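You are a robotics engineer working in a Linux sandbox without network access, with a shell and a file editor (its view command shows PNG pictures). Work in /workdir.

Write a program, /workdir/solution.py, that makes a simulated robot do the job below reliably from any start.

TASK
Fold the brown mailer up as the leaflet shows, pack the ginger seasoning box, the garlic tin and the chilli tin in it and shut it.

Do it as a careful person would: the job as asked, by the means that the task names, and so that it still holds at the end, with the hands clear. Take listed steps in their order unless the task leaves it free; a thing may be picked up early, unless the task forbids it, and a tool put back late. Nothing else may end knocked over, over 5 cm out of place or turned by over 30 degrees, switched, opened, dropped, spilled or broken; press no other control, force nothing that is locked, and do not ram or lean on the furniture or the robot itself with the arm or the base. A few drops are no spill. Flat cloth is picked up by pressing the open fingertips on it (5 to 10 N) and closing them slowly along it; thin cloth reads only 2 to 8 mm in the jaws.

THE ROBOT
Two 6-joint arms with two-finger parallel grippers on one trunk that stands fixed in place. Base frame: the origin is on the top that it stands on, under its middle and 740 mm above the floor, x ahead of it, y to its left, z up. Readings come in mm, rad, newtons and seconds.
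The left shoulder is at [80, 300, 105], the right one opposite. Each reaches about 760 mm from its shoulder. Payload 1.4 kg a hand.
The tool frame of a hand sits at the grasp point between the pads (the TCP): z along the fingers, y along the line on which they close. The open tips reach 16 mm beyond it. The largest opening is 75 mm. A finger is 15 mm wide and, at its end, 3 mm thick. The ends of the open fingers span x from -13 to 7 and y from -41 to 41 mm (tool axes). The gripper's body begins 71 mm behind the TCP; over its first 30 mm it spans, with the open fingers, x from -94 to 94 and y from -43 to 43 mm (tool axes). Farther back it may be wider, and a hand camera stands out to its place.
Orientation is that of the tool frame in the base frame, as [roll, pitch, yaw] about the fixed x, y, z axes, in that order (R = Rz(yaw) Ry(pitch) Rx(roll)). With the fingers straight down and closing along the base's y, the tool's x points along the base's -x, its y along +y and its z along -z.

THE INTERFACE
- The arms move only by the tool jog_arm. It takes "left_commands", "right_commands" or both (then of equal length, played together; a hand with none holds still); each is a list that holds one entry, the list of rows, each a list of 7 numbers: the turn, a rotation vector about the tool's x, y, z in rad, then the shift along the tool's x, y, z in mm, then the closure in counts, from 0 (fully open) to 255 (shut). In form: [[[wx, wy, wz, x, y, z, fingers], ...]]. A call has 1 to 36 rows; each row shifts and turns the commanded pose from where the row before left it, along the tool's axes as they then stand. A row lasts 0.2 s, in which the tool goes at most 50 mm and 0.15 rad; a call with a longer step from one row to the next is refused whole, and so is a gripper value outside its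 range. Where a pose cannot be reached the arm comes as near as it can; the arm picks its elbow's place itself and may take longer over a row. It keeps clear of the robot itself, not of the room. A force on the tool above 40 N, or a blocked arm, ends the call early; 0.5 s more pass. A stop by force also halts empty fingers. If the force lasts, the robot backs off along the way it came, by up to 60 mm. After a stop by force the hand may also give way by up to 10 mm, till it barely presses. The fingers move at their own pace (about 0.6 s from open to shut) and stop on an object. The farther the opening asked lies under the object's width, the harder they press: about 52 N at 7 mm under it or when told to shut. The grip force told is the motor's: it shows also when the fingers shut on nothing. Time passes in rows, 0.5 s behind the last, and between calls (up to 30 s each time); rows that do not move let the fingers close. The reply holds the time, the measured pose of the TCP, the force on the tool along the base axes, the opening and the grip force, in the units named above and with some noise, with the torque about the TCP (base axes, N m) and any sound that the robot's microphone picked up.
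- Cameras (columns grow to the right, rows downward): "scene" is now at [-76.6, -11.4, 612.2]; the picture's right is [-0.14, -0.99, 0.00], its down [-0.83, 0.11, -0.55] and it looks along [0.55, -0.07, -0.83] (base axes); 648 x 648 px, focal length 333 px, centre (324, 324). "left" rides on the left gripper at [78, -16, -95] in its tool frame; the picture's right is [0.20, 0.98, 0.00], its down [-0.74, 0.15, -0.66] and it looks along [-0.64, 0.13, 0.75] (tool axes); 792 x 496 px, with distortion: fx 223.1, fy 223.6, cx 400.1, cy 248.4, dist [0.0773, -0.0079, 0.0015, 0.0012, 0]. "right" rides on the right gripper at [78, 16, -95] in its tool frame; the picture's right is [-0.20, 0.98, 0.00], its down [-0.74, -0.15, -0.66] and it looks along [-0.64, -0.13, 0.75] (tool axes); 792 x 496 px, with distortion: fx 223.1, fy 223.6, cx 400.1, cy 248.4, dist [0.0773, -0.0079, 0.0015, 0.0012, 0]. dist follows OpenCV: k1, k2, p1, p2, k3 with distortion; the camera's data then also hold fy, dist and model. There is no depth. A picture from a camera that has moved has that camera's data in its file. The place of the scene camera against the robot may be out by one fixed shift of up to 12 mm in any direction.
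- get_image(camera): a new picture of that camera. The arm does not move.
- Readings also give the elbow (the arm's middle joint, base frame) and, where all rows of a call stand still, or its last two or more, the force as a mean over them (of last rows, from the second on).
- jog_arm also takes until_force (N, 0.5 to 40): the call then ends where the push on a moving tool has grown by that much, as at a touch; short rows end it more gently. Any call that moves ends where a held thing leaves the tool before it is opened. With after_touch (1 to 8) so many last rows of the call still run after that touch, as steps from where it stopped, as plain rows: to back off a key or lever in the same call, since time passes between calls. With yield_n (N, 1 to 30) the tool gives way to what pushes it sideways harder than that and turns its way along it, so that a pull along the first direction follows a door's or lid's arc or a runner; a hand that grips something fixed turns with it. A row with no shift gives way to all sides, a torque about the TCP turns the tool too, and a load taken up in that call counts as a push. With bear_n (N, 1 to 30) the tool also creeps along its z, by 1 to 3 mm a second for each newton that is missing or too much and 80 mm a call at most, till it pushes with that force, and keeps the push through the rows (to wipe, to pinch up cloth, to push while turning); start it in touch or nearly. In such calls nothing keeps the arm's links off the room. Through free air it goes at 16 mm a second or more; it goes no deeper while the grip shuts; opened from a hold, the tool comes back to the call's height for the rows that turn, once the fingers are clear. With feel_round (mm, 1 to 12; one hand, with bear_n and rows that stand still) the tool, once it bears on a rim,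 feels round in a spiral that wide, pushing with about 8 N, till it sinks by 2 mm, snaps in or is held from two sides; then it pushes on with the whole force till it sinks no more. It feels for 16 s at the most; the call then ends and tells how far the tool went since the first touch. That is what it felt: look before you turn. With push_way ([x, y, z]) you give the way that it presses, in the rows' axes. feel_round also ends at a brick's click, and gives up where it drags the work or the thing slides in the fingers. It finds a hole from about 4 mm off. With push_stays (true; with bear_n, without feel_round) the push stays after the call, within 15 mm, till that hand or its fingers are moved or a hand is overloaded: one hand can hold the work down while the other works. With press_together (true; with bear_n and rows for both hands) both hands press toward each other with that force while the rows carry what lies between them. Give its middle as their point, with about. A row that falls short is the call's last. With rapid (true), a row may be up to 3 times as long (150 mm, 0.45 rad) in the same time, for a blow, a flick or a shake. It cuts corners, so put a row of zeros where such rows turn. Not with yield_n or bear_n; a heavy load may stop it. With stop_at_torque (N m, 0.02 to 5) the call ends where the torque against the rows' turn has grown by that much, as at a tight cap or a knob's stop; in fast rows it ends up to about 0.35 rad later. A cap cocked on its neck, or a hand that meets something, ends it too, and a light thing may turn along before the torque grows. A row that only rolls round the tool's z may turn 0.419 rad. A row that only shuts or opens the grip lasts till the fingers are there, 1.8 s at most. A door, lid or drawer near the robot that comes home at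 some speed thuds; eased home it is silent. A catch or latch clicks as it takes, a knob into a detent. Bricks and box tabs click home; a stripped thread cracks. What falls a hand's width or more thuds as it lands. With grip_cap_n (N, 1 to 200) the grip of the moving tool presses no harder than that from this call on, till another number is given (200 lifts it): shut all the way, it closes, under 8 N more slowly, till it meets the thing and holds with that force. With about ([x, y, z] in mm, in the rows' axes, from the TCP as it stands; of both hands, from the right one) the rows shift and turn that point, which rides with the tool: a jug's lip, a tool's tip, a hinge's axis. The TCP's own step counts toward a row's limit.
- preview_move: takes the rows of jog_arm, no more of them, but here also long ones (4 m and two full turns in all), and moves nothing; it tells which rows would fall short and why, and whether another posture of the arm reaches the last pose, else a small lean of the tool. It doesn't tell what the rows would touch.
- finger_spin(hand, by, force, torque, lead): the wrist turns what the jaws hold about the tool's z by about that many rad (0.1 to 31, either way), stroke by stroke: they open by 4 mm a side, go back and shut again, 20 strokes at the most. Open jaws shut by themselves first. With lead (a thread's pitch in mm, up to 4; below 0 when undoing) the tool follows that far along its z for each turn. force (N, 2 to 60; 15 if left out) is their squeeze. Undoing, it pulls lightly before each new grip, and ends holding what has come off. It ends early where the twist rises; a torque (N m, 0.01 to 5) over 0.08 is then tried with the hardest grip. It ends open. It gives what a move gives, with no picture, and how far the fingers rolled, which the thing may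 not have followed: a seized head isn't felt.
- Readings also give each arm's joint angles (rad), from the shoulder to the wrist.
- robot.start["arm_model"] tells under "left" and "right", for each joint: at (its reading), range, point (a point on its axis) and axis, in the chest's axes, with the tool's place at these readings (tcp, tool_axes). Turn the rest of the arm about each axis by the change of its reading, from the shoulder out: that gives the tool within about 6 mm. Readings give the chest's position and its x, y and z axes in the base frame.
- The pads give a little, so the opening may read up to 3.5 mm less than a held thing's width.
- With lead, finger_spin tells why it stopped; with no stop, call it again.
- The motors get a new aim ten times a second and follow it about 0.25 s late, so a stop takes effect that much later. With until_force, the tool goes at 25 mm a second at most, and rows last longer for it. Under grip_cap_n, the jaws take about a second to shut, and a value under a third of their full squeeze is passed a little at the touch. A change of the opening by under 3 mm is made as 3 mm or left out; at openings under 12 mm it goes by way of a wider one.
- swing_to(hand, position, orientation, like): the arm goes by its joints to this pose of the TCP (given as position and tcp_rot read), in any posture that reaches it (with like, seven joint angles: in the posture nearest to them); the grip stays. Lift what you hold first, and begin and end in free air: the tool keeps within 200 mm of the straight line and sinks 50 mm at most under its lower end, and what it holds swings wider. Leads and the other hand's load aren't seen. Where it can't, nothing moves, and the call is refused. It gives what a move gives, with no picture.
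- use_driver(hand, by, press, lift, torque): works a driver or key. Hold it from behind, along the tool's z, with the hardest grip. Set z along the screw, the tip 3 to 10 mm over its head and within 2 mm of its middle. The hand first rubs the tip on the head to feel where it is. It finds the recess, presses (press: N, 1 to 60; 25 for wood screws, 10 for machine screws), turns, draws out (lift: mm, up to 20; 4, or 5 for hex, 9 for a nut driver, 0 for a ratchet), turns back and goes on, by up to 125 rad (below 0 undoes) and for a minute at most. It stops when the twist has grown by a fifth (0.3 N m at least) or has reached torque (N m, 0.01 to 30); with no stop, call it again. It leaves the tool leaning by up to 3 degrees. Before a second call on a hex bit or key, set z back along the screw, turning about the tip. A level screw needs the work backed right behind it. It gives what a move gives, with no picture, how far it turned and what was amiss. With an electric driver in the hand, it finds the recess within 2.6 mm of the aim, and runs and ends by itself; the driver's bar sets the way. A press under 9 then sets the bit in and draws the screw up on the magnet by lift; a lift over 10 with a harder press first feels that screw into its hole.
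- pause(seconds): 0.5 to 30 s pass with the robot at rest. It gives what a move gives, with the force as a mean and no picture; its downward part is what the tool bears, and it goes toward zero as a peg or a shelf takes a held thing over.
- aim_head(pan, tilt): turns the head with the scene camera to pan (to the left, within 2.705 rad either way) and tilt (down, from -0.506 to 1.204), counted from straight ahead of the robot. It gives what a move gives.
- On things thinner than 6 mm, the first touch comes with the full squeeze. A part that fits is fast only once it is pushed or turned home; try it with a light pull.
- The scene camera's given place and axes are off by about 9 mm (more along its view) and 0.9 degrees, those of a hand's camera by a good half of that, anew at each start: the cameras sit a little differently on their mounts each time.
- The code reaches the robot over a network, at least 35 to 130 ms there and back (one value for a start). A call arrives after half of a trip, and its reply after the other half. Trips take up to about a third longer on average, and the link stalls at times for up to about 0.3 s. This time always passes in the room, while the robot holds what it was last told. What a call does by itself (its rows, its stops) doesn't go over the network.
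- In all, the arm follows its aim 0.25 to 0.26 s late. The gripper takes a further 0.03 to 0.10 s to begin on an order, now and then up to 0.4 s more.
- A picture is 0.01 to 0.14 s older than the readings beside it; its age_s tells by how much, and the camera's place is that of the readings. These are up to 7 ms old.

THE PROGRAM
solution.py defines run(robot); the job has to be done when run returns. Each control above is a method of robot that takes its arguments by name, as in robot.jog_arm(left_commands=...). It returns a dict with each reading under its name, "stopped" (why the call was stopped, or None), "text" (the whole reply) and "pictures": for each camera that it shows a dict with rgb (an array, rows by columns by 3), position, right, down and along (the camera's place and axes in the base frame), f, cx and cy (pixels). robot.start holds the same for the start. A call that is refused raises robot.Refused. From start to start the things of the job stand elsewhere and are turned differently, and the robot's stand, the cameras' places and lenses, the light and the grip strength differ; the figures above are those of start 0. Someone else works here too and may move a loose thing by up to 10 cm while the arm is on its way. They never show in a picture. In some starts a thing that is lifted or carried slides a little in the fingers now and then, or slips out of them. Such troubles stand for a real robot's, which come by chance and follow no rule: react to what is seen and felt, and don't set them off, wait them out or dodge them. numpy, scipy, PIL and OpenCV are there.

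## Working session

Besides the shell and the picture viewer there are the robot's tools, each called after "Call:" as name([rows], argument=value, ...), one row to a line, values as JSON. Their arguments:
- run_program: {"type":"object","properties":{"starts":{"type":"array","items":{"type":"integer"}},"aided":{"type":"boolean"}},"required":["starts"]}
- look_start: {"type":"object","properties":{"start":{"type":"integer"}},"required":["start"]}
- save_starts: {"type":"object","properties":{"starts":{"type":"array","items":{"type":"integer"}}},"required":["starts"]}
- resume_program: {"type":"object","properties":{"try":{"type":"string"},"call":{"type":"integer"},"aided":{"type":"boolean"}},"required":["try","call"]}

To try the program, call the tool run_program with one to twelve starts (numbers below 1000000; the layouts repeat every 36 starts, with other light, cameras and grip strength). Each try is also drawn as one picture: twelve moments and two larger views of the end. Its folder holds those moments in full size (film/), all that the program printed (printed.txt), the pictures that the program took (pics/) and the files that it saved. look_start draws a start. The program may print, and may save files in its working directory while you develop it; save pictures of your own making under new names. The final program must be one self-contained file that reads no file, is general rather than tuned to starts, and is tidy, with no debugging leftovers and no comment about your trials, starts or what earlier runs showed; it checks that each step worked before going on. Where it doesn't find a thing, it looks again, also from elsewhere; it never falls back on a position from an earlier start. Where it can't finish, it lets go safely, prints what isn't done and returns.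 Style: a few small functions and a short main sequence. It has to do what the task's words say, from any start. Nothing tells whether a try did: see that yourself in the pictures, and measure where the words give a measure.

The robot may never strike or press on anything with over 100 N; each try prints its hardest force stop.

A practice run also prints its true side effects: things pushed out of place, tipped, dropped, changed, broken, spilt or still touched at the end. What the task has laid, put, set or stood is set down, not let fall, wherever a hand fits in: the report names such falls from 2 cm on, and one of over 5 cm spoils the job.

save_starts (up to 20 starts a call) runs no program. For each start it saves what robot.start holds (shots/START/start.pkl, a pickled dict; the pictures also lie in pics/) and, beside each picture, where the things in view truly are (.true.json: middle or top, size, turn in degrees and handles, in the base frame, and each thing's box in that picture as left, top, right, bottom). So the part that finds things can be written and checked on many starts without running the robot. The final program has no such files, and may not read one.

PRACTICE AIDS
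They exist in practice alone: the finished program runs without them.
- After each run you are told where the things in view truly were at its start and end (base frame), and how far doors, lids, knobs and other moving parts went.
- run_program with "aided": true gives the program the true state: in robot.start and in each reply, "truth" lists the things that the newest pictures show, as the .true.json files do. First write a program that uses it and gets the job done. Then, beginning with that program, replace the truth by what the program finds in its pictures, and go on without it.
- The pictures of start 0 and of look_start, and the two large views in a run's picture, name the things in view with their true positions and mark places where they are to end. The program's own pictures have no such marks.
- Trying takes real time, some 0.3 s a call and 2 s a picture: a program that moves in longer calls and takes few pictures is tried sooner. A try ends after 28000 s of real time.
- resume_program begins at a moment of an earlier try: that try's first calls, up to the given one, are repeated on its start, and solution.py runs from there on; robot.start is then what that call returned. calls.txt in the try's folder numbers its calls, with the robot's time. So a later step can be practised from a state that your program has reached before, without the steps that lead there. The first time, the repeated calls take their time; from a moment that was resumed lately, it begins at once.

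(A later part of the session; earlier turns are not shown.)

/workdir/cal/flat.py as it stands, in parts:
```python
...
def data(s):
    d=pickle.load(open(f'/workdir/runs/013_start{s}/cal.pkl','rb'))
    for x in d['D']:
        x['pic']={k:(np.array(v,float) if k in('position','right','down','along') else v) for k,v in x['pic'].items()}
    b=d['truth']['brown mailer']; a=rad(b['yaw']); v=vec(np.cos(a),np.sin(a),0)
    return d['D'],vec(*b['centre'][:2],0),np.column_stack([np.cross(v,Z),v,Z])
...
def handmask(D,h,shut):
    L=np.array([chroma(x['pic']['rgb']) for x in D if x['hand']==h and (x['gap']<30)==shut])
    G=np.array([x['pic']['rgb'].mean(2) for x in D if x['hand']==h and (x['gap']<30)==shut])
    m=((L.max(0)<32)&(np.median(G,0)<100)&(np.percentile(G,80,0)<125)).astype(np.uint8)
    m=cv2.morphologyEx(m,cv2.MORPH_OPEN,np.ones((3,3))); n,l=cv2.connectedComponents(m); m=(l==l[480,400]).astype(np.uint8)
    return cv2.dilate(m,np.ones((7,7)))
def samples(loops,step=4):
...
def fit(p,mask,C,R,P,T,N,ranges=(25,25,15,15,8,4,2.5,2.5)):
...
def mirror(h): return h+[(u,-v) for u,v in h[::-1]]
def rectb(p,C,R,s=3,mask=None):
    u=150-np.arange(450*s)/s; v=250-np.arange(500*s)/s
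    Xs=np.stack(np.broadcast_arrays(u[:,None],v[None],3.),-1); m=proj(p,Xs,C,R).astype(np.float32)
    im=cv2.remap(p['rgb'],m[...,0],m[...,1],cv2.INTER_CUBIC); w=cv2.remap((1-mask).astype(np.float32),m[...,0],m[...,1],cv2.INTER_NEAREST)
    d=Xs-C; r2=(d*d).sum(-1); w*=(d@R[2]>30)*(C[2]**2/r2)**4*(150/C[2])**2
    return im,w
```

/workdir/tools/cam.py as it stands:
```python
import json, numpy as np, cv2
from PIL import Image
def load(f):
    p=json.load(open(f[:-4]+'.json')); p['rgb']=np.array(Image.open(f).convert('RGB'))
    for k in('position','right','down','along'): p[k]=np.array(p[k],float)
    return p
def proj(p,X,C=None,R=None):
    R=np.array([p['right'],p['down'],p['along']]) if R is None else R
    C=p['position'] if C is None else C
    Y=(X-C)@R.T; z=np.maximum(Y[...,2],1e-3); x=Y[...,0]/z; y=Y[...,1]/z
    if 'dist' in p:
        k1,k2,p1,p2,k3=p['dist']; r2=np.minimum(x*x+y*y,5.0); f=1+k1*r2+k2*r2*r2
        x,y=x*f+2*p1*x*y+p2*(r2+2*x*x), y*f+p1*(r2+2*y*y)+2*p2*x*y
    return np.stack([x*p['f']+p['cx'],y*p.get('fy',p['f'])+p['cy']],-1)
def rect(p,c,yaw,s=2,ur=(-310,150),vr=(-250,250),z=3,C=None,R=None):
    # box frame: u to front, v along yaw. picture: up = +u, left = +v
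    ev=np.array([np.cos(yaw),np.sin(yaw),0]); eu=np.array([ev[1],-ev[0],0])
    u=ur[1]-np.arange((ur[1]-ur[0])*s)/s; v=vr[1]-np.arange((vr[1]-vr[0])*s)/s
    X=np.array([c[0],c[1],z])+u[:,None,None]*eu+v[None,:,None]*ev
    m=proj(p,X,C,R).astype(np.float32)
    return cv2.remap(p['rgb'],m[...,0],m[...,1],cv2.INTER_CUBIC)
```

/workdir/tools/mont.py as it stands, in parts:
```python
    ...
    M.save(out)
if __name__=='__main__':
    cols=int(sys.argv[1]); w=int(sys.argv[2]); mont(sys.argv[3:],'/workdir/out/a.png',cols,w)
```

View /workdir/out/a.png

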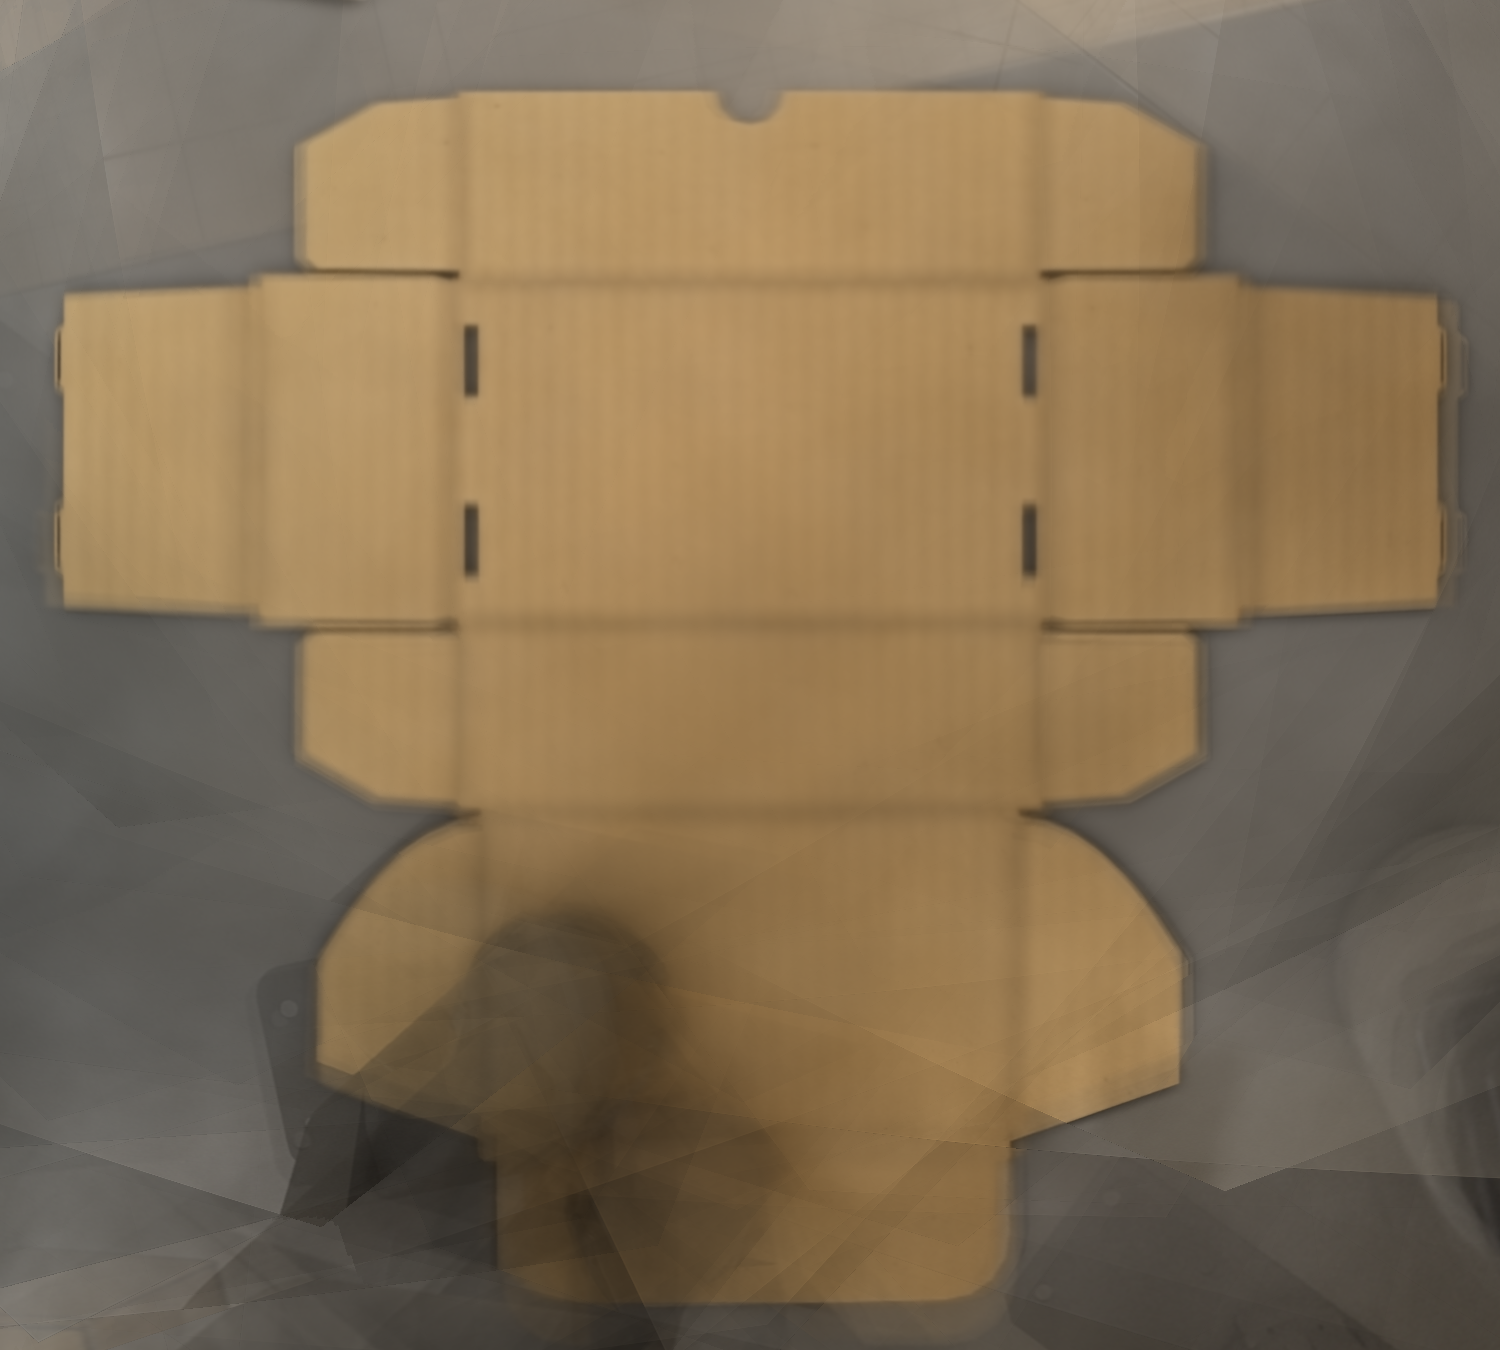

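```bash
cd /workdir/cal; python3 - <<'E'
import json,glob,numpy as np
S=set()
R={}
for f in glob.glob('/workdir/shots/*/pics/*.true.json'):
    t=json.load(open(f)); t={x['name'].replace('brown mailer ',''):x for x in (t if isinstance(t,list) else t['things'])}
    if 'brown mailer' not in t: continue
    b=t['brown mailer']; S.add(tuple(b['size'])); a=np.radians(b['yaw']); v=np.array([np.cos(a),np.sin(a)]); u=np.array([v[1],-v[0]]); lay=int(f.split('/')[3])
    for n,x in t.items():
        for k in('pivot','centre','handles'):
            if 'pivot' in x and k in x:
                d=np.array(np.ravel(x[k])[:2])-b['centre'][:2]; R.setdefault((n.replace('left ','').replace('right ',''),k),[]).append((d@u,abs(d@v)))
print(S)
for k,v in sorted(R.items()): print(k,np.mean(v,0).round(1),np.std(v,0).round(1),len(v))
E
cat > step2.py <<'E'
from flat import *
half=[(119.7,10),(119.7,97),(117.3,97),(115.7,125),(102.3,150),(62.7,150),(60,147),(58.3,147),(58.3,166),(54.7,166),(52,228.7),(41,228.7),(40.7,231.5),(20,231.5),(19.7,228.7)]
half+=[(-u,v) for u,v in half[::-1][:-2]]+[(-122.3,90),(-127.7,106.7),(-134,116.7),(-150,131.7),(-170,144.3),(-210,144.3),(-229.3,89.3),(-229.3,85),(-262,85),(-277,79),(-284,64)]
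slot=lambda u,v:[(u-11.8,v-2.3),(u-11.8,v+2.3),(u+11.8,v+2.3),(u+11.8,v-2.3)]
loops=[mirror(half)]+[slot(u,v) for u in(-30,30) for v in(-93,93)]
P,T,N=samples(loops); old=pickle.load(open('poses1.pkl','rb')); out={}
ims=[]
for s in(21,23,59,0):
    D,c,B=data(s); M={(h,k):handmask(D,h,k) for h in HANDS for k in(False,True)}; o='';acc=0;W=0
    for i,x in enumerate(D):
        p=x['pic']; m=M[x['hand'],x['gap']<30]
        if m.mean()>.5: continue
        C,R,k,n,med,ob=fit(p,m,*old[s,i],P,T,N,(8,4,2.5,2.5))
        o+=f' {100*k//n}'
        if k>0.7*n and k>80:
            out[s,i]=(C,R,ob); im,w=rectb(p,C,R,mask=m,s=2); acc=acc+im*w[...,None]; W=W+w
    print(s,o); ims.append((acc/(W[...,None]+1e-9)).astype(np.uint8)[30:,:])
pickle.dump(out,open('poses2.pkl','wb'))
Image.fromarray(np.vstack([np.hstack(ims[:2]),np.hstack(ims[2:])])).save('/workdir/out/a.png')
E
time python3 step2.py
```

```text
{(196.0, 113.0, 3.0)}
('back ear', 'centre') [-86.5 120.1] [0.7 0.5] 132
('back ear', 'handles') [-82.4 139.6] [0.7 0.5] 132
('back ear', 'pivot') [-88.6  95. ] [0.7 0.5] 132
('back wall', 'centre') [-88.2   0.5] [0.4 0.3] 102
('back wall', 'pivot') [-56.5   0.3] [0.5 0.3] 102
('front ear', 'centre') [ 86.7 120. ] [0.8 0.7] 216
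('front ear', 'handles') [ 82.8 139.4] [0.9 0.6] 216
('front ear', 'pivot') [88.8 94.9] [0.6 0.6] 216
('front wall', 'centre') [87.7  0.5] [0.4 0.3] 108
('front wall', 'pivot') [56.5  0.4] [0.3 0.3] 108
('inner wall', 'centre') [1.000e-01 1.991e+02] [1.  0.4] 150
('inner wall', 'handles') [2.000e-01 2.224e+02] [1.1 0.4] 150
('inner wall', 'pivot') [1.000e-01 1.682e+02] [1.  0.4] 150
('lid', 'centre') [-174.7    1.1] [0.3 0.4] 18
('lid', 'pivot') [-119.5    0.9] [0.4 0.5] 18
('lid wing', 'centre') [-174.7  110.6] [0.6 0.8] 30
('lid wing', 'handles') [-186.1  133.3] [0.7 0.7] 30
('lid wing', 'pivot') [-172.7   87.4] [0.4 0.8] 30
('outer wall', 'centre') [1.0e-01 1.3e+02] [0.8 0.4] 207
('outer wall', 'pivot') [ 0.  98.3] [0.6 0.4] 207
('wall top', 'centre') [1.000e-01 1.649e+02] [0.9 0.4] 162
('wall top', 'pivot') [  0.2 161.3] [0.9 0.4] 162
21  70 73 81 71 79 72 72 76 72 72 81 73 66 66 73 65 76 62 73 75 75 80 73 79 75 68 80 80 73 70 67 67 65 76 69 73 76 65 67 77 69 76 72 70 71 84 79 68 75 73 74 57
23  81 85 72 77 91 81 70 79 69 88 76 70 85 74 74 76 90 79 78 68 76 75 74 67 84 85 86 78 76 80 79 80 88 76 81 67 76 67 82 75 77 84 70 85 90 80 75 74 78 88 73 68
59  77 65 85 65 76 72 69 59 75 88 62 63 84 80 79 73 75 85 83 72 61 78 91 84 74 74 79 69 66 76 59 85 66 80 69 73 63 81 78 81 77 63 56 68 76 65 82 74 85 76 68 73
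0  79 82 86 87 82 73 78 81 83 91 74 83 78 82 69 77 80 73 81 72 89 84 81 77 76 68 69 73 57 76 83 66 77 76 72 64 84 70 78 74 76 84 72 75 70 67
real	0m40.301s
user	0m38.746s
sys	0m3.630s
```

View /workdir/out/a.png

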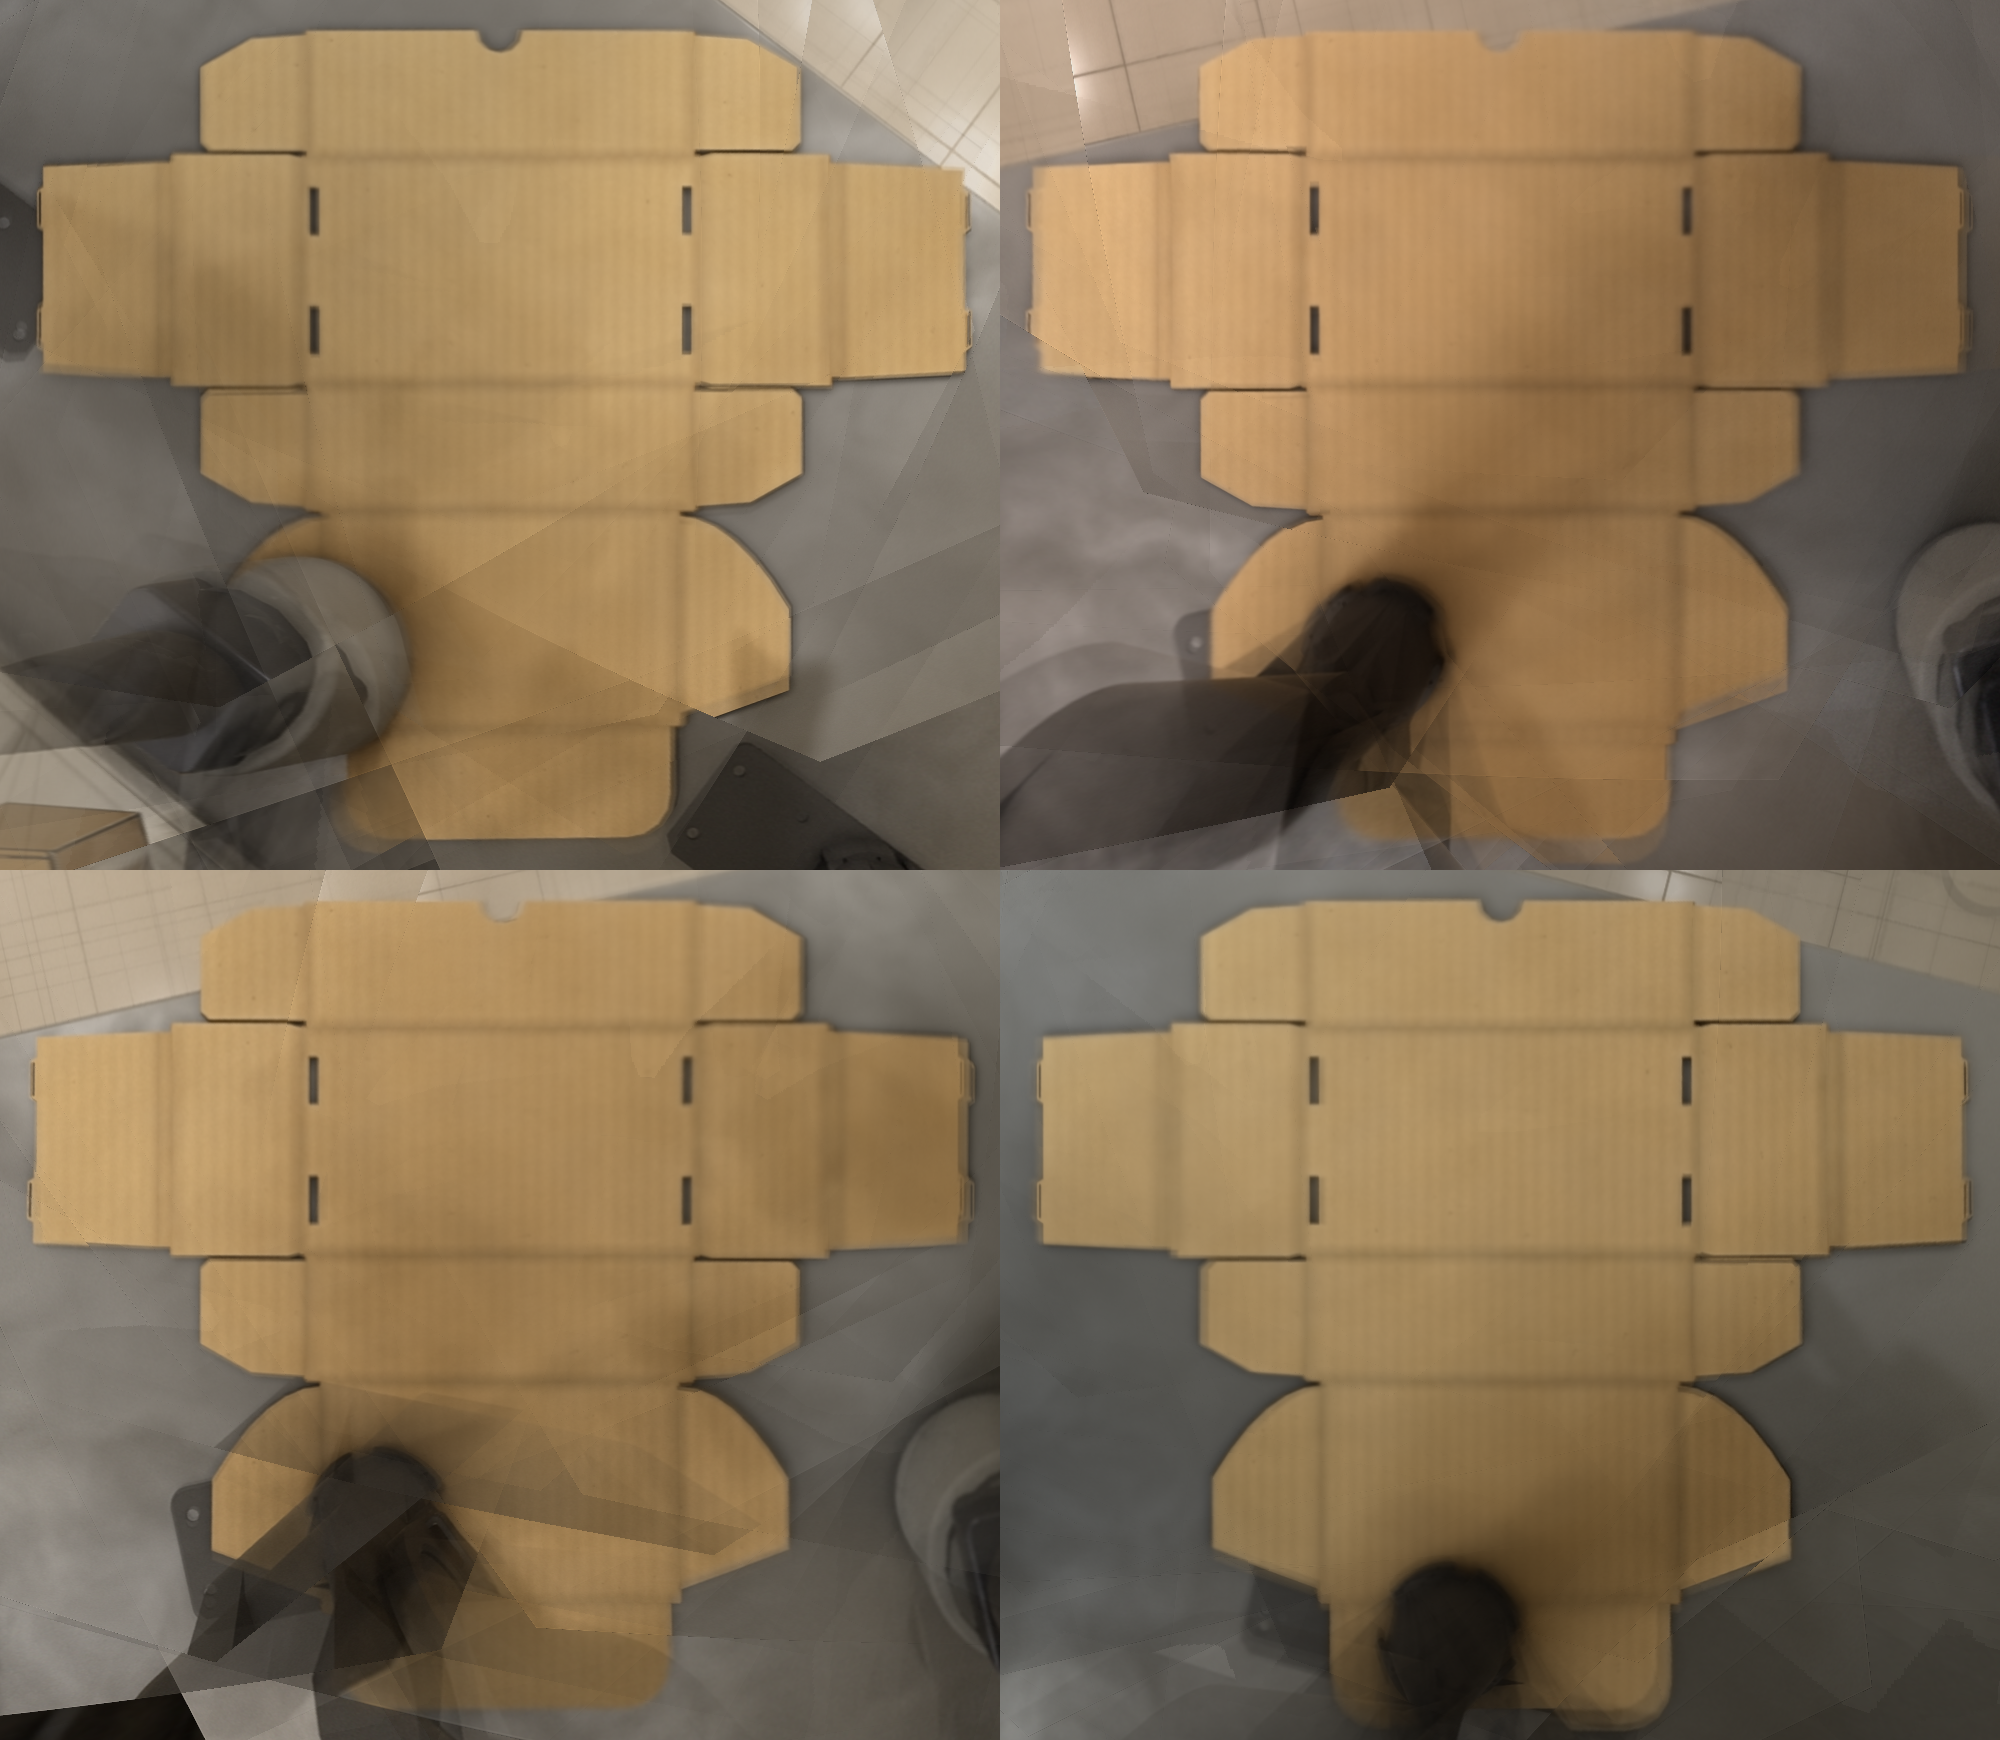

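```bash
cd /workdir/cal; cat > step3.py <<'E'
from flat import *
import scipy.sparse as sp, scipy.sparse.linalg as sl
names=dict(fe=119.5,fw=97,e0=117.3,e1u=115.7,e1v=125,e2u=102.3,ev=150,eb=60,ow=58.3,owv=165,i0=54.7,i1=52,iv=230.5,tab=233.5,su=30,sl=11.8,sv=93,sw=2.3,
 w0=-122.3,w1=-127.7,w2=-134.5,w3=-151,w4=-171,wv=144.3,w5=-208,w6=-226,tv=85,te=-289,t1=-281)
K=list(names); x0=np.array(list(names.values()))
def model(x):
    d=type('d',(),dict(zip(K,x)))
    half=[(d.fe,10),(d.fe,d.fw),(d.e0,d.fw),(d.e1u,d.e1v),(d.e2u,d.ev),(63,d.ev),(d.eb,d.ev-2),(d.ow,d.ev+1),(d.ow,d.owv),(d.i0,d.owv),(d.i1,d.iv),(42,d.iv),(40,d.tab),(20,d.tab),(18,d.iv)]
    half+=[(-u,v) for u,v in half[::-1][:-2]]+[(d.w0,90),(d.w1,106.7),(d.w2,116.7),(d.w3,131.7),(d.w4,d.wv),(d.w5,d.wv),(d.w6,90),(-232,d.tv),(-266,d.tv),(d.t1,79),(d.te,64)]
    slot=lambda u,v:[(u-d.sl,v-d.sw),(u-d.sl,v+d.sw),(u+d.sl,v+d.sw),(u+d.sl,v-d.sw)]
    return [np.array(mirror(half))]+[np.array(slot(u,v)) for u in(-d.su,d.su) for v in(-d.sv,d.sv)]
def layout(loops,step=4):
    o=[];k=0
    for L in loops:
        for i in range(len(L)):
            j=(i+1)%len(L); l=np.linalg.norm(L[j]-L[i])
            if l<7 or (L[i][1]==-10 and L[j][1]==10): continue
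            n=max(1,int((l-4)/step)); o+=[(k+i,k+j,s) for s in((np.arange(n)+.5)/n*(l-4)+2)/l]
        k+=len(L)
    o=np.array(o); return o[:,0].astype(int),o[:,1].astype(int),o[:,2:]
A,Bi,S=layout(model(x0))
def pts(x):
    V=np.vstack(model(x)); t=V[Bi]-V[A]; t/=np.linalg.norm(t,axis=1)[:,None]
    return np.c_[V[A]*(1-S)+V[Bi]*S,np.full(len(S),3.)],np.c_[t,0*S],np.c_[t[:,1],-t[:,0],0*S]
if __name__=='__main__':
    poses=pickle.load(open('poses1.pkl','rb')); V={}
    for s in(21,23,59,0):
        D,c,B=data(s); M={(h,k):handmask(D,h,k) for h in HANDS for k in(False,True)}
        for i,x in enumerate(D):
            if M[x['hand'],x['gap']<30].mean()<.5: V[s,i]=(x['pic'],M[x['hand'],x['gap']<30])
    x=x0.copy()
    for it in range(3):
        P,T,N=pts(x); dP=np.stack([(pts(x+np.eye(len(x))[j]*.01)[0]-P)/.01 for j in range(len(x))],-1)
        H=np.eye(len(x))*.02; g=np.zeros(len(x)); out={}; fr=[]
        for key,(p,m) in V.items():
            C,R,k,n,med,(Q,nn,e,idx)=fit(p,m,*poses[key][:2],P,T,N,(7,4,2.5)); poses[key]=(C,R); fr.append(k/n)
            if k<0.65*n or k<70: continue
            out[key]=(C,R,(Q,nn,e,idx),med)
            f=lambda Q,C,R:((proj(p,Q,C,R)-e)*nn).sum(1); r=f(Q,C,R); w=1/(1+(r/.6)**2)
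            JQ=np.stack([(f(Q+d*.01,C,R)-r)/.01 for d in np.eye(3)],1); Jc=np.c_[-JQ,np.stack([(f(Q,C,R@rot(d*1e-4))-r)/1e-4 for d in np.eye(3)],1)]
            Jx=np.einsum('ni,nij->nj',JQ,dP[idx]); Hcc=Jc.T@(Jc*w[:,None]); Hxc=Jx.T@(Jc*w[:,None]); Kk=Hxc@np.linalg.inv(Hcc)
            H+=Jx.T@(Jx*w[:,None])-Kk@Hxc.T; g+=Jx.T@(w*r)-Kk@(Jc.T@(w*r))
        j=K.index('sv'); H[j,j]+=1e6
        x=x-np.linalg.solve(H,g); print(len(out),np.median(fr).round(2),np.median([o[3] for o in out.values()]).round(2),dict(zip(K,x.round(1).tolist())))
    pickle.dump((out,x),open('poses3.pkl','wb'))
E
time python3 step3.py
```

```text
197 0.8 0.36 {'fe': 120.4, 'fw': 96.5, 'e0': 118.4, 'e1u': 116.5, 'e1v': 124.3, 'e2u': 102.5, 'ev': 149.4, 'eb': 60.0, 'ow': 58.5, 'owv': 165.2, 'i0': 54.6, 'i1': 51.5, 'iv': 231.2, 'tab': 234.2, 'su': 30.2, 'sl': 11.9, 'sv': 93.0, 'sw': 2.6, 'w0': -123.2, 'w1': -128.7, 'w2': -136.4, 'w3': -152.7, 'w4': -171.0, 'wv': 143.1, 'w5': -206.5, 'w6': -225.1, 'tv': 83.7, 'te': -288.8, 't1': -281.6}
198 0.93 0.2 {'fe': 120.8, 'fw': 96.8, 'e0': 118.7, 'e1u': 116.9, 'e1v': 124.0, 'e2u': 102.7, 'ev': 149.3, 'eb': 60.0, 'ow': 58.6, 'owv': 165.7, 'i0': 54.6, 'i1': 51.4, 'iv': 231.8, 'tab': 234.6, 'su': 30.1, 'sl': 11.9, 'sv': 93.0, 'sw': 2.6, 'w0': -123.5, 'w1': -129.2, 'w2': -136.9, 'w3': -153.3, 'w4': -171.2, 'wv': 142.8, 'w5': -206.2, 'w6': -224.9, 'tv': 83.4, 'te': -289.1, 't1': -282.2}
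198 0.95 0.15 {'fe': 120.9, 'fw': 97.0, 'e0': 118.8, 'e1u': 117.1, 'e1v': 123.9, 'e2u': 102.8, 'ev': 149.3, 'eb': 60.0, 'ow': 58.6, 'owv': 165.9, 'i0': 54.6, 'i1': 51.4, 'iv': 232.0, 'tab': 234.8, 'su': 30.1, 'sl': 11.9, 'sv': 93.0, 'sw': 2.7, 'w0': -123.6, 'w1': -129.4, 'w2': -137.0, 'w3': -153.5, 'w4': -171.2, 'wv': 142.7, 'w5': -206.0, 'w6': -224.8, 'tv': 83.3, 'te': -289.1, 't1': -282.3}
real	0m26.115s
user	0m25.025s
sys	0m1.280s
```

```bash
cd /workdir/cal; cat > step4.py <<'E'
from flat import *
np.set_printoptions(precision=1,suppress=True,linewidth=200)
out,xm=pickle.load(open('poses3.pkl','rb'))
def torques(h,q):
    def U(q):
        p,R,(e,pi,w)=fk(h,q)
        return 9.81e-3*(1.47*(e[2]*.5)+1.0*(e[2]+pi[2])/2+.47*(pi[2]*.3+w[2]*.7)+.4*(w+R@vec(0,0,20))[2]+.7*(w+R@vec(5,0,85))[2])
    return np.array([-(U(q+d*1e-4)-U(q))/1e-4 for d in np.eye(6)])
def get(s):
    D,c,B=data(s); O={h:[] for h in HANDS}
    for i,x in enumerate(D):
        if (s,i) not in out: continue
        h=x['hand']; q=np.array(x['q'])[[0,1,3,4,5,6]]; p,R,_=fk(h,q); P=x['pic']
        mount=(R.T@(P['position']-p),np.array([P['right'],P['down'],P['along']])@R)
        qprev=np.array(D[i-1]['q'])[[0,1,3,4,5,6]]
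        O[h].append((q,mount,out[s,i][0],out[s,i][1],torques(h,q),np.sign(q-qprev),ik(h,*x['cmd'])[0]-q))
    return O,c,B
def resid(O,c,B,h,off,mt,box,extra,sc):
    r=[]; Bb=rot(Z*box[2])@B; cb=c+[box[0],box[1],0]
    for q,(m,Rm),C,Rc,tau,dr,lag in O[h]:
        p,R,_=fk(h,q+off+extra(q,tau,dr,lag)); Cm=p+R@(m+mt[:3]); Rw=Rm@rot(mt[3:]).T@R.T
        Ct=cb+Bb@((C-Z*3)*sc+Z*3); Rt=Rc@Bb.T; w=log(Rw.T@Rt)   # error seen at the fingertip
        tip=p+R@vec(0,0,16); r.append(np.r_[Ct-Cm+np.cross(-w,tip-Cm),np.degrees(w)*2])
    return np.array(r)
MODELS={'offsets':(0,lambda k:lambda q,t,d,l:0),
 'compliance':(5,lambda k:lambda q,t,d,l:np.r_[0,k]*t),
 'comp+sign':(10,lambda k:lambda q,t,d,l:np.r_[0,k[:5]]*t+np.r_[0,k[5:]]*np.tanh(t/.03)),
 'comp+dir':(11,lambda k:lambda q,t,d,l:np.r_[0,k[:5]]*t+k[5:]*d)}
if __name__=='__main__':
  for s in(21,23,59,0):
    O,c,B=get(s)
    for name,(n,E) in MODELS.items():
        def f(x,full=False):
            r=[resid(O,c,B,h,rad(y[:6]),np.r_[y[6:9],rad(y[9:12])],x[:3]*[1,1,.01745],E(rad(y[12:])),1+x[3]/100) for h,y in zip(HANDS,x[4:].reshape(2,-1))]
            if full: return r
            return np.r_[np.vstack(r).ravel(),x[:3]*2,x[4:]/10]
        x=least_squares(f,np.zeros(4+2*(12+n)),loss='soft_l1',max_nfev=8).x
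        print(s,name,'box',x[:4].round(2))
        for h,y,r in zip(HANDS,x[4:].reshape(2,-1),f(x,True)): print('   ',h[0],'rms',(r.std(0)/[1,1,1,2,2,2]).round(2).tolist(),'off',y[:6],'cam',y[6:12],y[12:])
E
time python3 step4.py
```

```text
21 offsets box [ 1.3  0.4  0.7 -0.7]
    l rms [0.8, 0.57, 0.74, 0.26, 0.3, 0.21] off [-0.9  0.2  0.7 -0.3 -0.5 -0.4] cam [-3.1  2.2  7.3 -0.2  0.3  0.3] []
    r rms [0.97, 0.64, 0.89, 0.32, 0.22, 0.22] off [ 1.3  0.2  0.9 -2.3  1.6 -1.2] cam [0.2 0.4 2.8 0.1 0.  0.3] []
21 compliance box [ 0.9  0.3  0.6 -0.5]
    l rms [0.82, 0.65, 0.76, 0.23, 0.34, 0.21] off [-0.8  0.5  0.6 -0.7 -0.5 -0.9] cam [-2.3  0.9  5.1 -0.3  0.3 -0.3] [-0.   0.1  0.2 -0.5 -0.1]
    r rms [0.95, 0.62, 0.87, 0.28, 0.25, 0.21] off [ 1.4 -0.5  0.5 -2.4  1.5 -0.8] cam [ 0.4 -0.3  2.   0.1  0.1  0.1] [ 0.1  0.1  0.2 -0.1 -0.1]
21 comp+sign box [ 0.9  0.3  0.6 -0.5]
    l rms [0.82, 0.69, 0.74, 0.21, 0.36, 0.2] off [-0.8  0.2  0.4 -0.8 -0.5 -0.9] cam [-2.3  0.9  4.8 -0.2  0.3 -0.3] [-0.   0.   0.4 -0.7 -0.   0.2  0.4 -0.1  0.1 -0.3]
    r rms [0.89, 0.57, 0.83, 0.26, 0.27, 0.2] off [ 1.4 -0.3  0.3 -2.5  1.5 -0.8] cam [ 0.2 -0.4  2.2  0.1  0.2  0.1] [ 0.1  0.1  0.2 -1.  -0.  -0.3  0.3  0.   0.2 -0.6]
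21 comp+dir box [ 0.5  0.3  0.6 -0.3]
    l rms [1.19, 0.96, 0.9, 0.29, 0.34, 0.18] off [-0.6  0.8  0.3 -1.4 -0.5 -0.8] cam [-0.9  0.6  1.6 -0.2  0.2 -0.3] [-0.   0.2 -0.3 -0.7 -0.  -0.1  0.  -0.   0.  -0.1 -0. ]
    r rms [1.03, 0.7, 0.9, 0.27, 0.22, 0.18] off [ 1.3 -0.6  0.3 -2.5  1.4 -0.7] cam [ 0.7 -0.2  0.9  0.1  0.1 -0. ] [ 0.1  0.2  0.  -0.2 -0.  -0.  -0.  -0.  -0.  -0.1 -0. ]
23 offsets box [ 1.6 -0.4 -2.7 -0.4]
    l rms [2.22, 3.33, 2.19, 0.32, 0.18, 0.21] off [ 3.4 -2.   2.  -4.2  2.3  0.3] cam [-0.2 -0.1  0.6 -0.2 -0.6 -0.1] []
    r rms [1.28, 10.39, 1.0, 1.06, 1.18, 0.48] off [-2.2  0.6  0.4  4.   0.2  0.5] cam [-0.2  0.5 -0.9 -0.5 -0.6 -0.6] []
23 compliance box [-0.1  0.2 -0.4 -0.2]
    l rms [2.75, 5.55, 4.42, 1.43, 0.45, 0.42] off [ 0.5 -0.  -0.  -0.5  0.  -0.1] cam [-0.   0.   0.1 -0.1 -0.1  0.1] [ 0.1 -0.1  0.1  0.1  0. ]
    r rms [2.4, 10.44, 2.32, 1.18, 1.29, 0.61] off [-1.  -0.   0.1  0.4  0.2 -0. ] cam [-0.  -0.  -0.1  0.1  0.  -0. ] [-0.2  0.7  0.1  0.  -0. ]
23 comp+sign box [-0.   0.1 -0.2 -0.1]
    l rms [2.68, 5.54, 4.44, 1.39, 0.41, 0.43] off [ 0.3 -0.  -0.  -0.3  0.  -0.1] cam [-0.   0.   0.1 -0.1 -0.1  0. ] [ 0.1 -0.1  0.1  0.   0.  -0.  -0.   0.2  0.2  0. ]
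    r rms [2.35, 10.4, 2.57, 1.18, 1.28, 0.59] off [-0.6 -0.   0.1  0.3  0.1 -0. ] cam [-0.  -0.  -0.1  0.1 -0.   0. ] [-0.2  0.7  0.1  0.  -0.  -0.   0.1  0.3  0.  -0. ]
23 comp+dir box [-0.1  0.4 -1.5 -0.5]
    l rms [2.32, 4.51, 3.78, 1.02, 0.45, 0.42] off [ 1.6 -0.2  0.1 -1.5  0.4 -0.2] cam [-0.1  0.   0.3 -0.4 -0.3  0.1] [ 0.   0.   0.4  0.3  0.   0.1  0.3  0.2 -0.1 -0.4 -0.1]
    r rms [1.64, 10.56, 1.71, 1.11, 1.3, 0.56] off [-2.5  0.   0.1  1.1  0.3 -0.2] cam [-0.1  0.1 -0.4  0.   0.1 -0.4] [-0.   0.3  0.4  0.1 -0.  -0.  -0.1 -0.  -0.1 -0.1  0.3]
59 offsets box [ 1.6 -0.2 -2.3 -1.3]
    l rms [2.16, 4.85, 2.11, 0.43, 0.43, 0.28] off [ 3.1 -2.   0.8 -2.7  2.   0. ] cam [ 0.1 -0.1 -0.2 -0.7 -0.2  0.2] []
    r rms [1.63, 1.27, 1.24, 0.24, 0.28, 0.2] off [-1.8  0.8  1.4  2.9  0.5  0. ] cam [ 0.4  0.3  0.2 -0.3 -0.1 -0.4] []
59 compliance box [ 0.1  0.2 -1.6 -0.8]
    l rms [2.83, 5.95, 3.79, 0.68, 0.39, 0.35] off [ 1.6 -0.4  0.1 -1.2  0.9 -0.4] cam [-0.  -0.   0.1 -0.8 -0.1  0.5] [-0.3 -0.   0.4  0.4  0. ]
    r rms [1.65, 1.24, 0.92, 0.43, 0.45, 0.29] off [-1.8  0.   0.1  1.2  0.4 -0.4] cam [ 0.1 -0.  -0.2  0.   0.4 -0.3] [-0.   0.5  0.3 -0.1 -0. ]
59 comp+sign box [-0.   0.2 -0.5 -0.6]
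    l rms [3.42, 6.63, 4.31, 0.86, 0.57, 0.41] off [ 0.7 -0.2  0.  -0.4  0.4 -0.3] cam [-0.  -0.   0.  -0.4 -0.   0.3] [-0.2 -0.1  0.1  0.1  0.  -0.2  0.   0.3  0.3  0.1]
    r rms [2.1, 2.24, 3.29, 0.39, 0.26, 0.24] off [-1.4 -0.   0.   0.5  0.4 -0.2] cam [ 0.  -0.1 -0.2  0.1  0.1 -0. ] [ 0.1  0.3  0.1  0.  -0.  -0.   0.   0.3  0.1 -0.1]
59 comp+dir box [ 0.1  0.2 -1.5 -0.9]
    l rms [2.84, 5.65, 3.51, 0.65, 0.42, 0.37] off [ 1.5 -0.4  0.1 -1.1  0.9 -0.4] cam [-0.  -0.   0.1 -0.8 -0.   0.4] [-0.3 -0.   0.4  0.3  0.   0.1  0.3  0.   0.1 -0.3 -0.2]
    r rms [2.85, 1.53, 1.19, 0.37, 0.52, 0.55] off [-2.2  0.   0.1  1.1  0.5 -0.4] cam [ 0.1 -0.1 -0.2  0.1  0.3 -0.3] [-0.   0.5  0.3 -0.  -0.  -0.6 -0.  -0.   0.1  0.2  0.4]
0 offsets box [-1.3 -0.1  0.4 -0.1]
    l rms [1.29, 1.03, 0.93, 0.28, 0.24, 0.2] off [-0.3  0.4  0.9  1.5  1.6 -0.6] cam [ 0.   0.   0.1 -0.7 -0.5  0.6] []
    r rms [1.83, 2.7, 1.28, 0.71, 0.88, 0.33] off [ 0.9  1.2 -1.5  2.3  1.7 -2.1] cam [-0.5 -1.3 -0.7  1.1 -0.3  0.6] []
0 compliance box [-0.1 -0.   0.1 -0.1]
    l rms [1.8, 1.62, 1.6, 0.07, 0.21, 0.21] off [-0.5  0.   0.1  0.1  0.3 -0.1] cam [-0.   0.  -0.  -0.2 -0.2  0.1] [0.  0.4 0.  0.1 0. ]
    r rms [6.73, 4.42, 3.31, 1.27, 0.64, 0.22] off [ 0.1  0.  -0.   0.2  0.3 -0.2] cam [-0.  -0.1 -0.   0.2 -0.  -0. ] [-0. -0. -0. -0. -0.]
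0 comp+sign box [-0.1 -0.   0.1 -0.1]
    l rms [1.78, 1.55, 1.48, 0.06, 0.18, 0.2] off [-0.5  0.   0.1  0.1  0.3 -0.1] cam [-0.   0.  -0.  -0.2 -0.2  0.1] [0.  0.4 0.  0.1 0.  0.  0.1 0.1 0.3 0.1]
    r rms [6.76, 4.42, 3.34, 1.24, 0.63, 0.23] off [ 0.1  0.  -0.   0.2  0.2 -0.2] cam [-0.  -0.1 -0.   0.2 -0.  -0. ] [-0.  -0.  -0.  -0.  -0.   0.  -0.  -0.  -0.1 -0. ]
0 comp+dir box [-0.1 -0.   0.1 -0.1]
    l rms [1.54, 1.5, 1.53, 0.08, 0.22, 0.19] off [-0.5  0.   0.1  0.   0.3 -0.1] cam [-0.   0.  -0.  -0.2 -0.2  0.1] [ 0.   0.3  0.   0.1  0.  -0.1 -0.   0.  -0.   0.  -0. ]
    r rms [6.65, 4.26, 3.29, 1.28, 0.71, 0.2] off [ 0.1  0.  -0.   0.2  0.2 -0.2] cam [-0.  -0.1 -0.   0.2 -0.  -0. ] [-0.  -0.  -0.  -0.  -0.  -0.1 -0.   0.1 -0.1 -0.   0. ]
real	0m53.980s
user	1m2.161s
sys	0m0.196s
```

```bash
cd /workdir/cal; cat > step5.py <<'E'
from step4 import *
def gn(f,x,it=5,c=1.5,nprior=0):
    for k in range(it):
        r=f(x); J=np.stack([(f(x+d*1e-3)-r)/1e-3 for d in np.eye(len(x))],1); w=1/(1+(r/(c*(8 if k==0 else 3 if k==1 else 1)))**2)
        x=x-np.linalg.solve(J.T@(J*w[:,None]),J.T@(w*r))
    return x
if __name__=='__main__':
  for s in(21,23,59,0):
    O,c,B=get(s)
    for name,(n,E) in MODELS.items():
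        if name=='comp+dir' and s!=21: continue
        def f(x,full=False):
            r=[resid(O,c,B,h,rad(y[:6]),np.r_[y[6:9],rad(y[9:12])],x[:3]*[1,1,.01745],E(rad(y[12:])),1+x[3]/100) for h,y in zip(HANDS,x[4:].reshape(2,-1))]
            if full: return r
            return np.r_[np.vstack(r).ravel(),x[:3],x[4:]/10]
        x=gn(f,np.zeros(4+2*(12+n)))
        print(s,name,'box',x[:4].round(2))
        for h,y,r in zip(HANDS,x[4:].reshape(2,-1),f(x,True)): print('   ',h[0],'mad',(1.48*np.median(abs(r),0)/[1,1,1,2,2,2]).round(2).tolist(),'off',y[:6],'cam',y[6:12],y[12:].round(2).tolist())
E
time python3 step5.py
```

```text
21 offsets box [ 1.8  0.7  0.7 -0.7]
    l mad [1.03, 0.56, 0.72, 0.28, 0.27, 0.2] off [-1.1  0.2  0.7 -0.3 -0.5 -0.5] cam [-3.   2.1  7.3 -0.2  0.3  0.3] []
    r mad [0.78, 0.69, 1.03, 0.38, 0.26, 0.22] off [ 1.3  0.2  0.8 -2.3  1.6 -1.3] cam [0.1 0.4 2.8 0.1 0.  0.4] []
21 compliance box [ 2.3  0.3  0.7 -0.9]
    l mad [0.58, 0.62, 0.64, 0.24, 0.24, 0.21] off [-1.   0.2 -0.4  0.  -0.6 -0.7] cam [-3.3  2.3  9.1 -0.2  0.4  0.1] [0.0, 0.14, 0.58, 0.58, -2.19]
    r mad [0.83, 0.72, 0.92, 0.31, 0.24, 0.23] off [ 1.2 -0.4 -0.4 -1.8  1.5 -1.3] cam [-0.4 -0.1  5.5  0.1  0.2  0.3] [0.06, 0.19, 0.44, 0.66, -4.91]
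21 comp+sign box [ 2.3  0.4  0.7 -1. ]
    l mad [0.51, 0.66, 0.65, 0.22, 0.2, 0.23] off [-1.   0.1 -0.3  0.  -0.6 -0.7] cam [-3.4  2.4  9.3 -0.2  0.4  0.1] [0.01, 0.17, 0.49, 0.33, 0.45, 0.07, -0.28, 0.03, 0.07, -0.21]
    r mad [0.93, 0.49, 0.75, 0.23, 0.26, 0.15] off [ 1.2 -0.2 -0.3 -1.9  1.5 -1.3] cam [-0.6 -0.1  5.7  0.   0.2  0.3] [0.05, 0.24, 0.21, -0.87, -0.16, -0.22, -0.33, 0.07, 0.28, -0.55]
21 comp+dir box [ 2.9  0.2  0.7 -1.2]
    l mad [0.51, 0.39, 0.7, 0.17, 0.22, 0.19] off [-1.1  0.3 -0.9 -0.1 -0.6 -1. ] cam [-3.7  1.9  9.  -0.2  0.4 -0.1] [0.0, 0.23, 0.42, 0.35, -5.11, -0.15, -0.0, 0.02, -0.02, -0.11, 0.0]
    r mad [0.71, 0.67, 0.86, 0.27, 0.23, 0.15] off [ 1.1 -0.5 -0.6 -1.8  1.5 -1.6] cam [-1.   0.3  6.4  0.1  0.2  0.5] [0.07, 0.19, 0.42, 0.49, -5.27, -0.1, -0.07, -0.02, -0.05, -0.09, -0.03]
23 offsets box [11.5 -9.3 -3.4 -0.9]
    l mad [0.65, 0.7, 0.58, 0.19, 0.21, 0.19] off [ 4.2 -0.1 -0.1 -4.4  2.5  0.3] cam [-2.5  0.5  2.8 -0.  -0.4 -0.1] []
    r mad [1.26, 0.62, 1.16, 0.14, 0.2, 0.25] off [-3.6  0.7  1.2  3.8  0.2 -0.7] cam [ 0.7  1.9 -4.  -0.4 -0.7 -0.2] []
23 compliance box [11.7 -8.8 -3.5 -1. ]
    l mad [0.45, 0.65, 0.49, 0.21, 0.13, 0.16] off [ 4.1 -0.2 -0.4 -4.2  2.4  0.3] cam [-2.5  0.8  3.4 -0.1 -0.3  0.1] [0.0, 0.05, 0.4, 0.39, 1.89]
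    r mad [1.11, 0.59, 1.12, 0.16, 0.21, 0.26] off [-3.6  0.8  0.3  3.9 -0.  -0.8] cam [ 0.3  1.9 -2.4 -0.4 -0.5  0.1] [-0.02, 0.1, 0.56, 1.02, 2.06]
23 comp+sign box [11.7 -8.8 -3.5 -1. ]
    l mad [0.39, 0.65, 0.48, 0.21, 0.13, 0.16] off [ 4.1 -0.1 -0.2 -4.2  2.4  0.2] cam [-2.5  0.7  3.7 -0.1 -0.3  0. ] [0.0, 0.05, 0.29, 0.34, 0.14, -0.07, -0.23, 0.04, 0.02, 0.19]
    r mad [0.76, 0.73, 0.96, 0.13, 0.18, 0.22] off [-3.6  0.4  0.1  3.8 -0.1 -0.8] cam [ 0.2  1.7 -2.2 -0.4 -0.6  0.1] [-0.03, 0.11, 0.43, 2.11, -0.34, 0.45, 0.1, 0.14, -0.36, 0.17]
59 offsets box [10.9 -8.  -3.2 -0.5]
    l mad [0.75, 0.55, 0.28, 0.34, 0.3, 0.22] off [ 3.9 -0.  -0.3 -4.4  2.4 -0.4] cam [ 1.5  0.2 -5.4  0.   0.2 -0.1] []
    r mad [1.1, 1.0, 0.82, 0.16, 0.22, 0.17] off [-3.5  0.2  1.6  3.8  0.3 -1.5] cam [ 0.8  1.2  3.3  0.1 -0.4  0.4] []
59 compliance box [10.6 -6.5 -3.1 -1.1]
    l mad [0.37, 0.45, 0.35, 0.25, 0.17, 0.22] off [ 3.7 -0.4  0.1 -4.4  2.3 -0.4] cam [ 0.7  0.6 -5.4 -0.1  0.2 -0. ] [0.05, 0.02, 0.6, -0.24, 4.11]
    r mad [1.04, 0.89, 0.69, 0.18, 0.11, 0.15] off [-3.3  0.7 -3.   4.1  0.2 -1.1] cam [ 0.   0.2  4.9  0.1 -0.3  0.2] [-0.02, 0.73, -0.05, 0.77, 0.21]
59 comp+sign box [10.7 -6.6 -3.1 -1. ]
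    l mad [0.39, 0.48, 0.35, 0.21, 0.17, 0.16] off [ 3.7 -0.2  0.1 -4.3  2.3 -0.4] cam [ 0.9  0.6 -5.4 -0.1  0.2 -0. ] [0.04, -0.01, 0.69, -0.37, 0.35, -0.18, 0.07, -0.03, 0.03, 0.35]
    r mad [0.81, 0.92, 0.67, 0.16, 0.12, 0.14] off [-3.3  0.4 -1.4  4.1  0.2 -1.1] cam [ 0.1  0.1  4.7  0.2 -0.3  0.1] [-0.02, 0.68, -0.07, 0.04, 0.34, 0.36, -1.41, 0.02, 0.26, 0.01]
0 offsets box [-11.6  -3.    0.3  -0.4]
    l mad [1.05, 0.48, 0.51, 0.14, 0.15, 0.13] off [ 0.9 -0.1  0.9  2.4  2.1 -1.2] cam [-0.3 -1.1  3.7  0.  -0.7 -0.7] []
    r mad [0.81, 0.51, 0.48, 0.24, 0.21, 0.17] off [ 0.8  0.1  0.3  2.6  1.9 -3.1] cam [-1.2 -2.3 -3.4  0.1 -0.3  1.4] []
0 compliance box [-12.1  -3.6   0.1  -0.6]
    l mad [1.17, 0.52, 0.51, 0.11, 0.14, 0.12] off [ 1.   0.2  1.   2.2  2.1 -1.1] cam [-0.7 -0.8  4.4  0.  -0.6 -0.7] [-0.03, -0.06, 0.45, 0.24, 2.5]
    r mad [0.43, 0.26, 0.4, 0.3, 0.15, 0.18] off [ 0.7 -0.   0.5  2.7  1.9 -3.1] cam [-1.4 -2.3 -3.1  0.1 -0.4  1.4] [0.01, -0.01, 0.89, -0.09, 2.32]
0 comp+sign box [-12.1  -3.6   0.2  -0.6]
    l mad [1.2, 0.53, 0.52, 0.11, 0.14, 0.11] off [ 1.   0.1  0.5  1.1  2.2 -1.1] cam [-0.7 -0.8  4.4  0.  -0.6 -0.7] [-0.03, -0.07, 0.44, 0.32, 0.59, 0.12, 0.5, 1.13, -0.11, 0.12]
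    r mad [0.41, 0.34, 0.4, 0.25, 0.14, 0.17] off [ 0.7 -0.   0.3  2.7  1.9 -3. ] cam [-1.4 -2.5 -3.1  0.1 -0.3  1.3] [0.01, -0.03, 0.89, -0.4, -0.05, -0.02, 0.27, 0.0, 0.09, 0.3]
real	0m30.030s
user	0m30.023s
sys	0m0.192s
```

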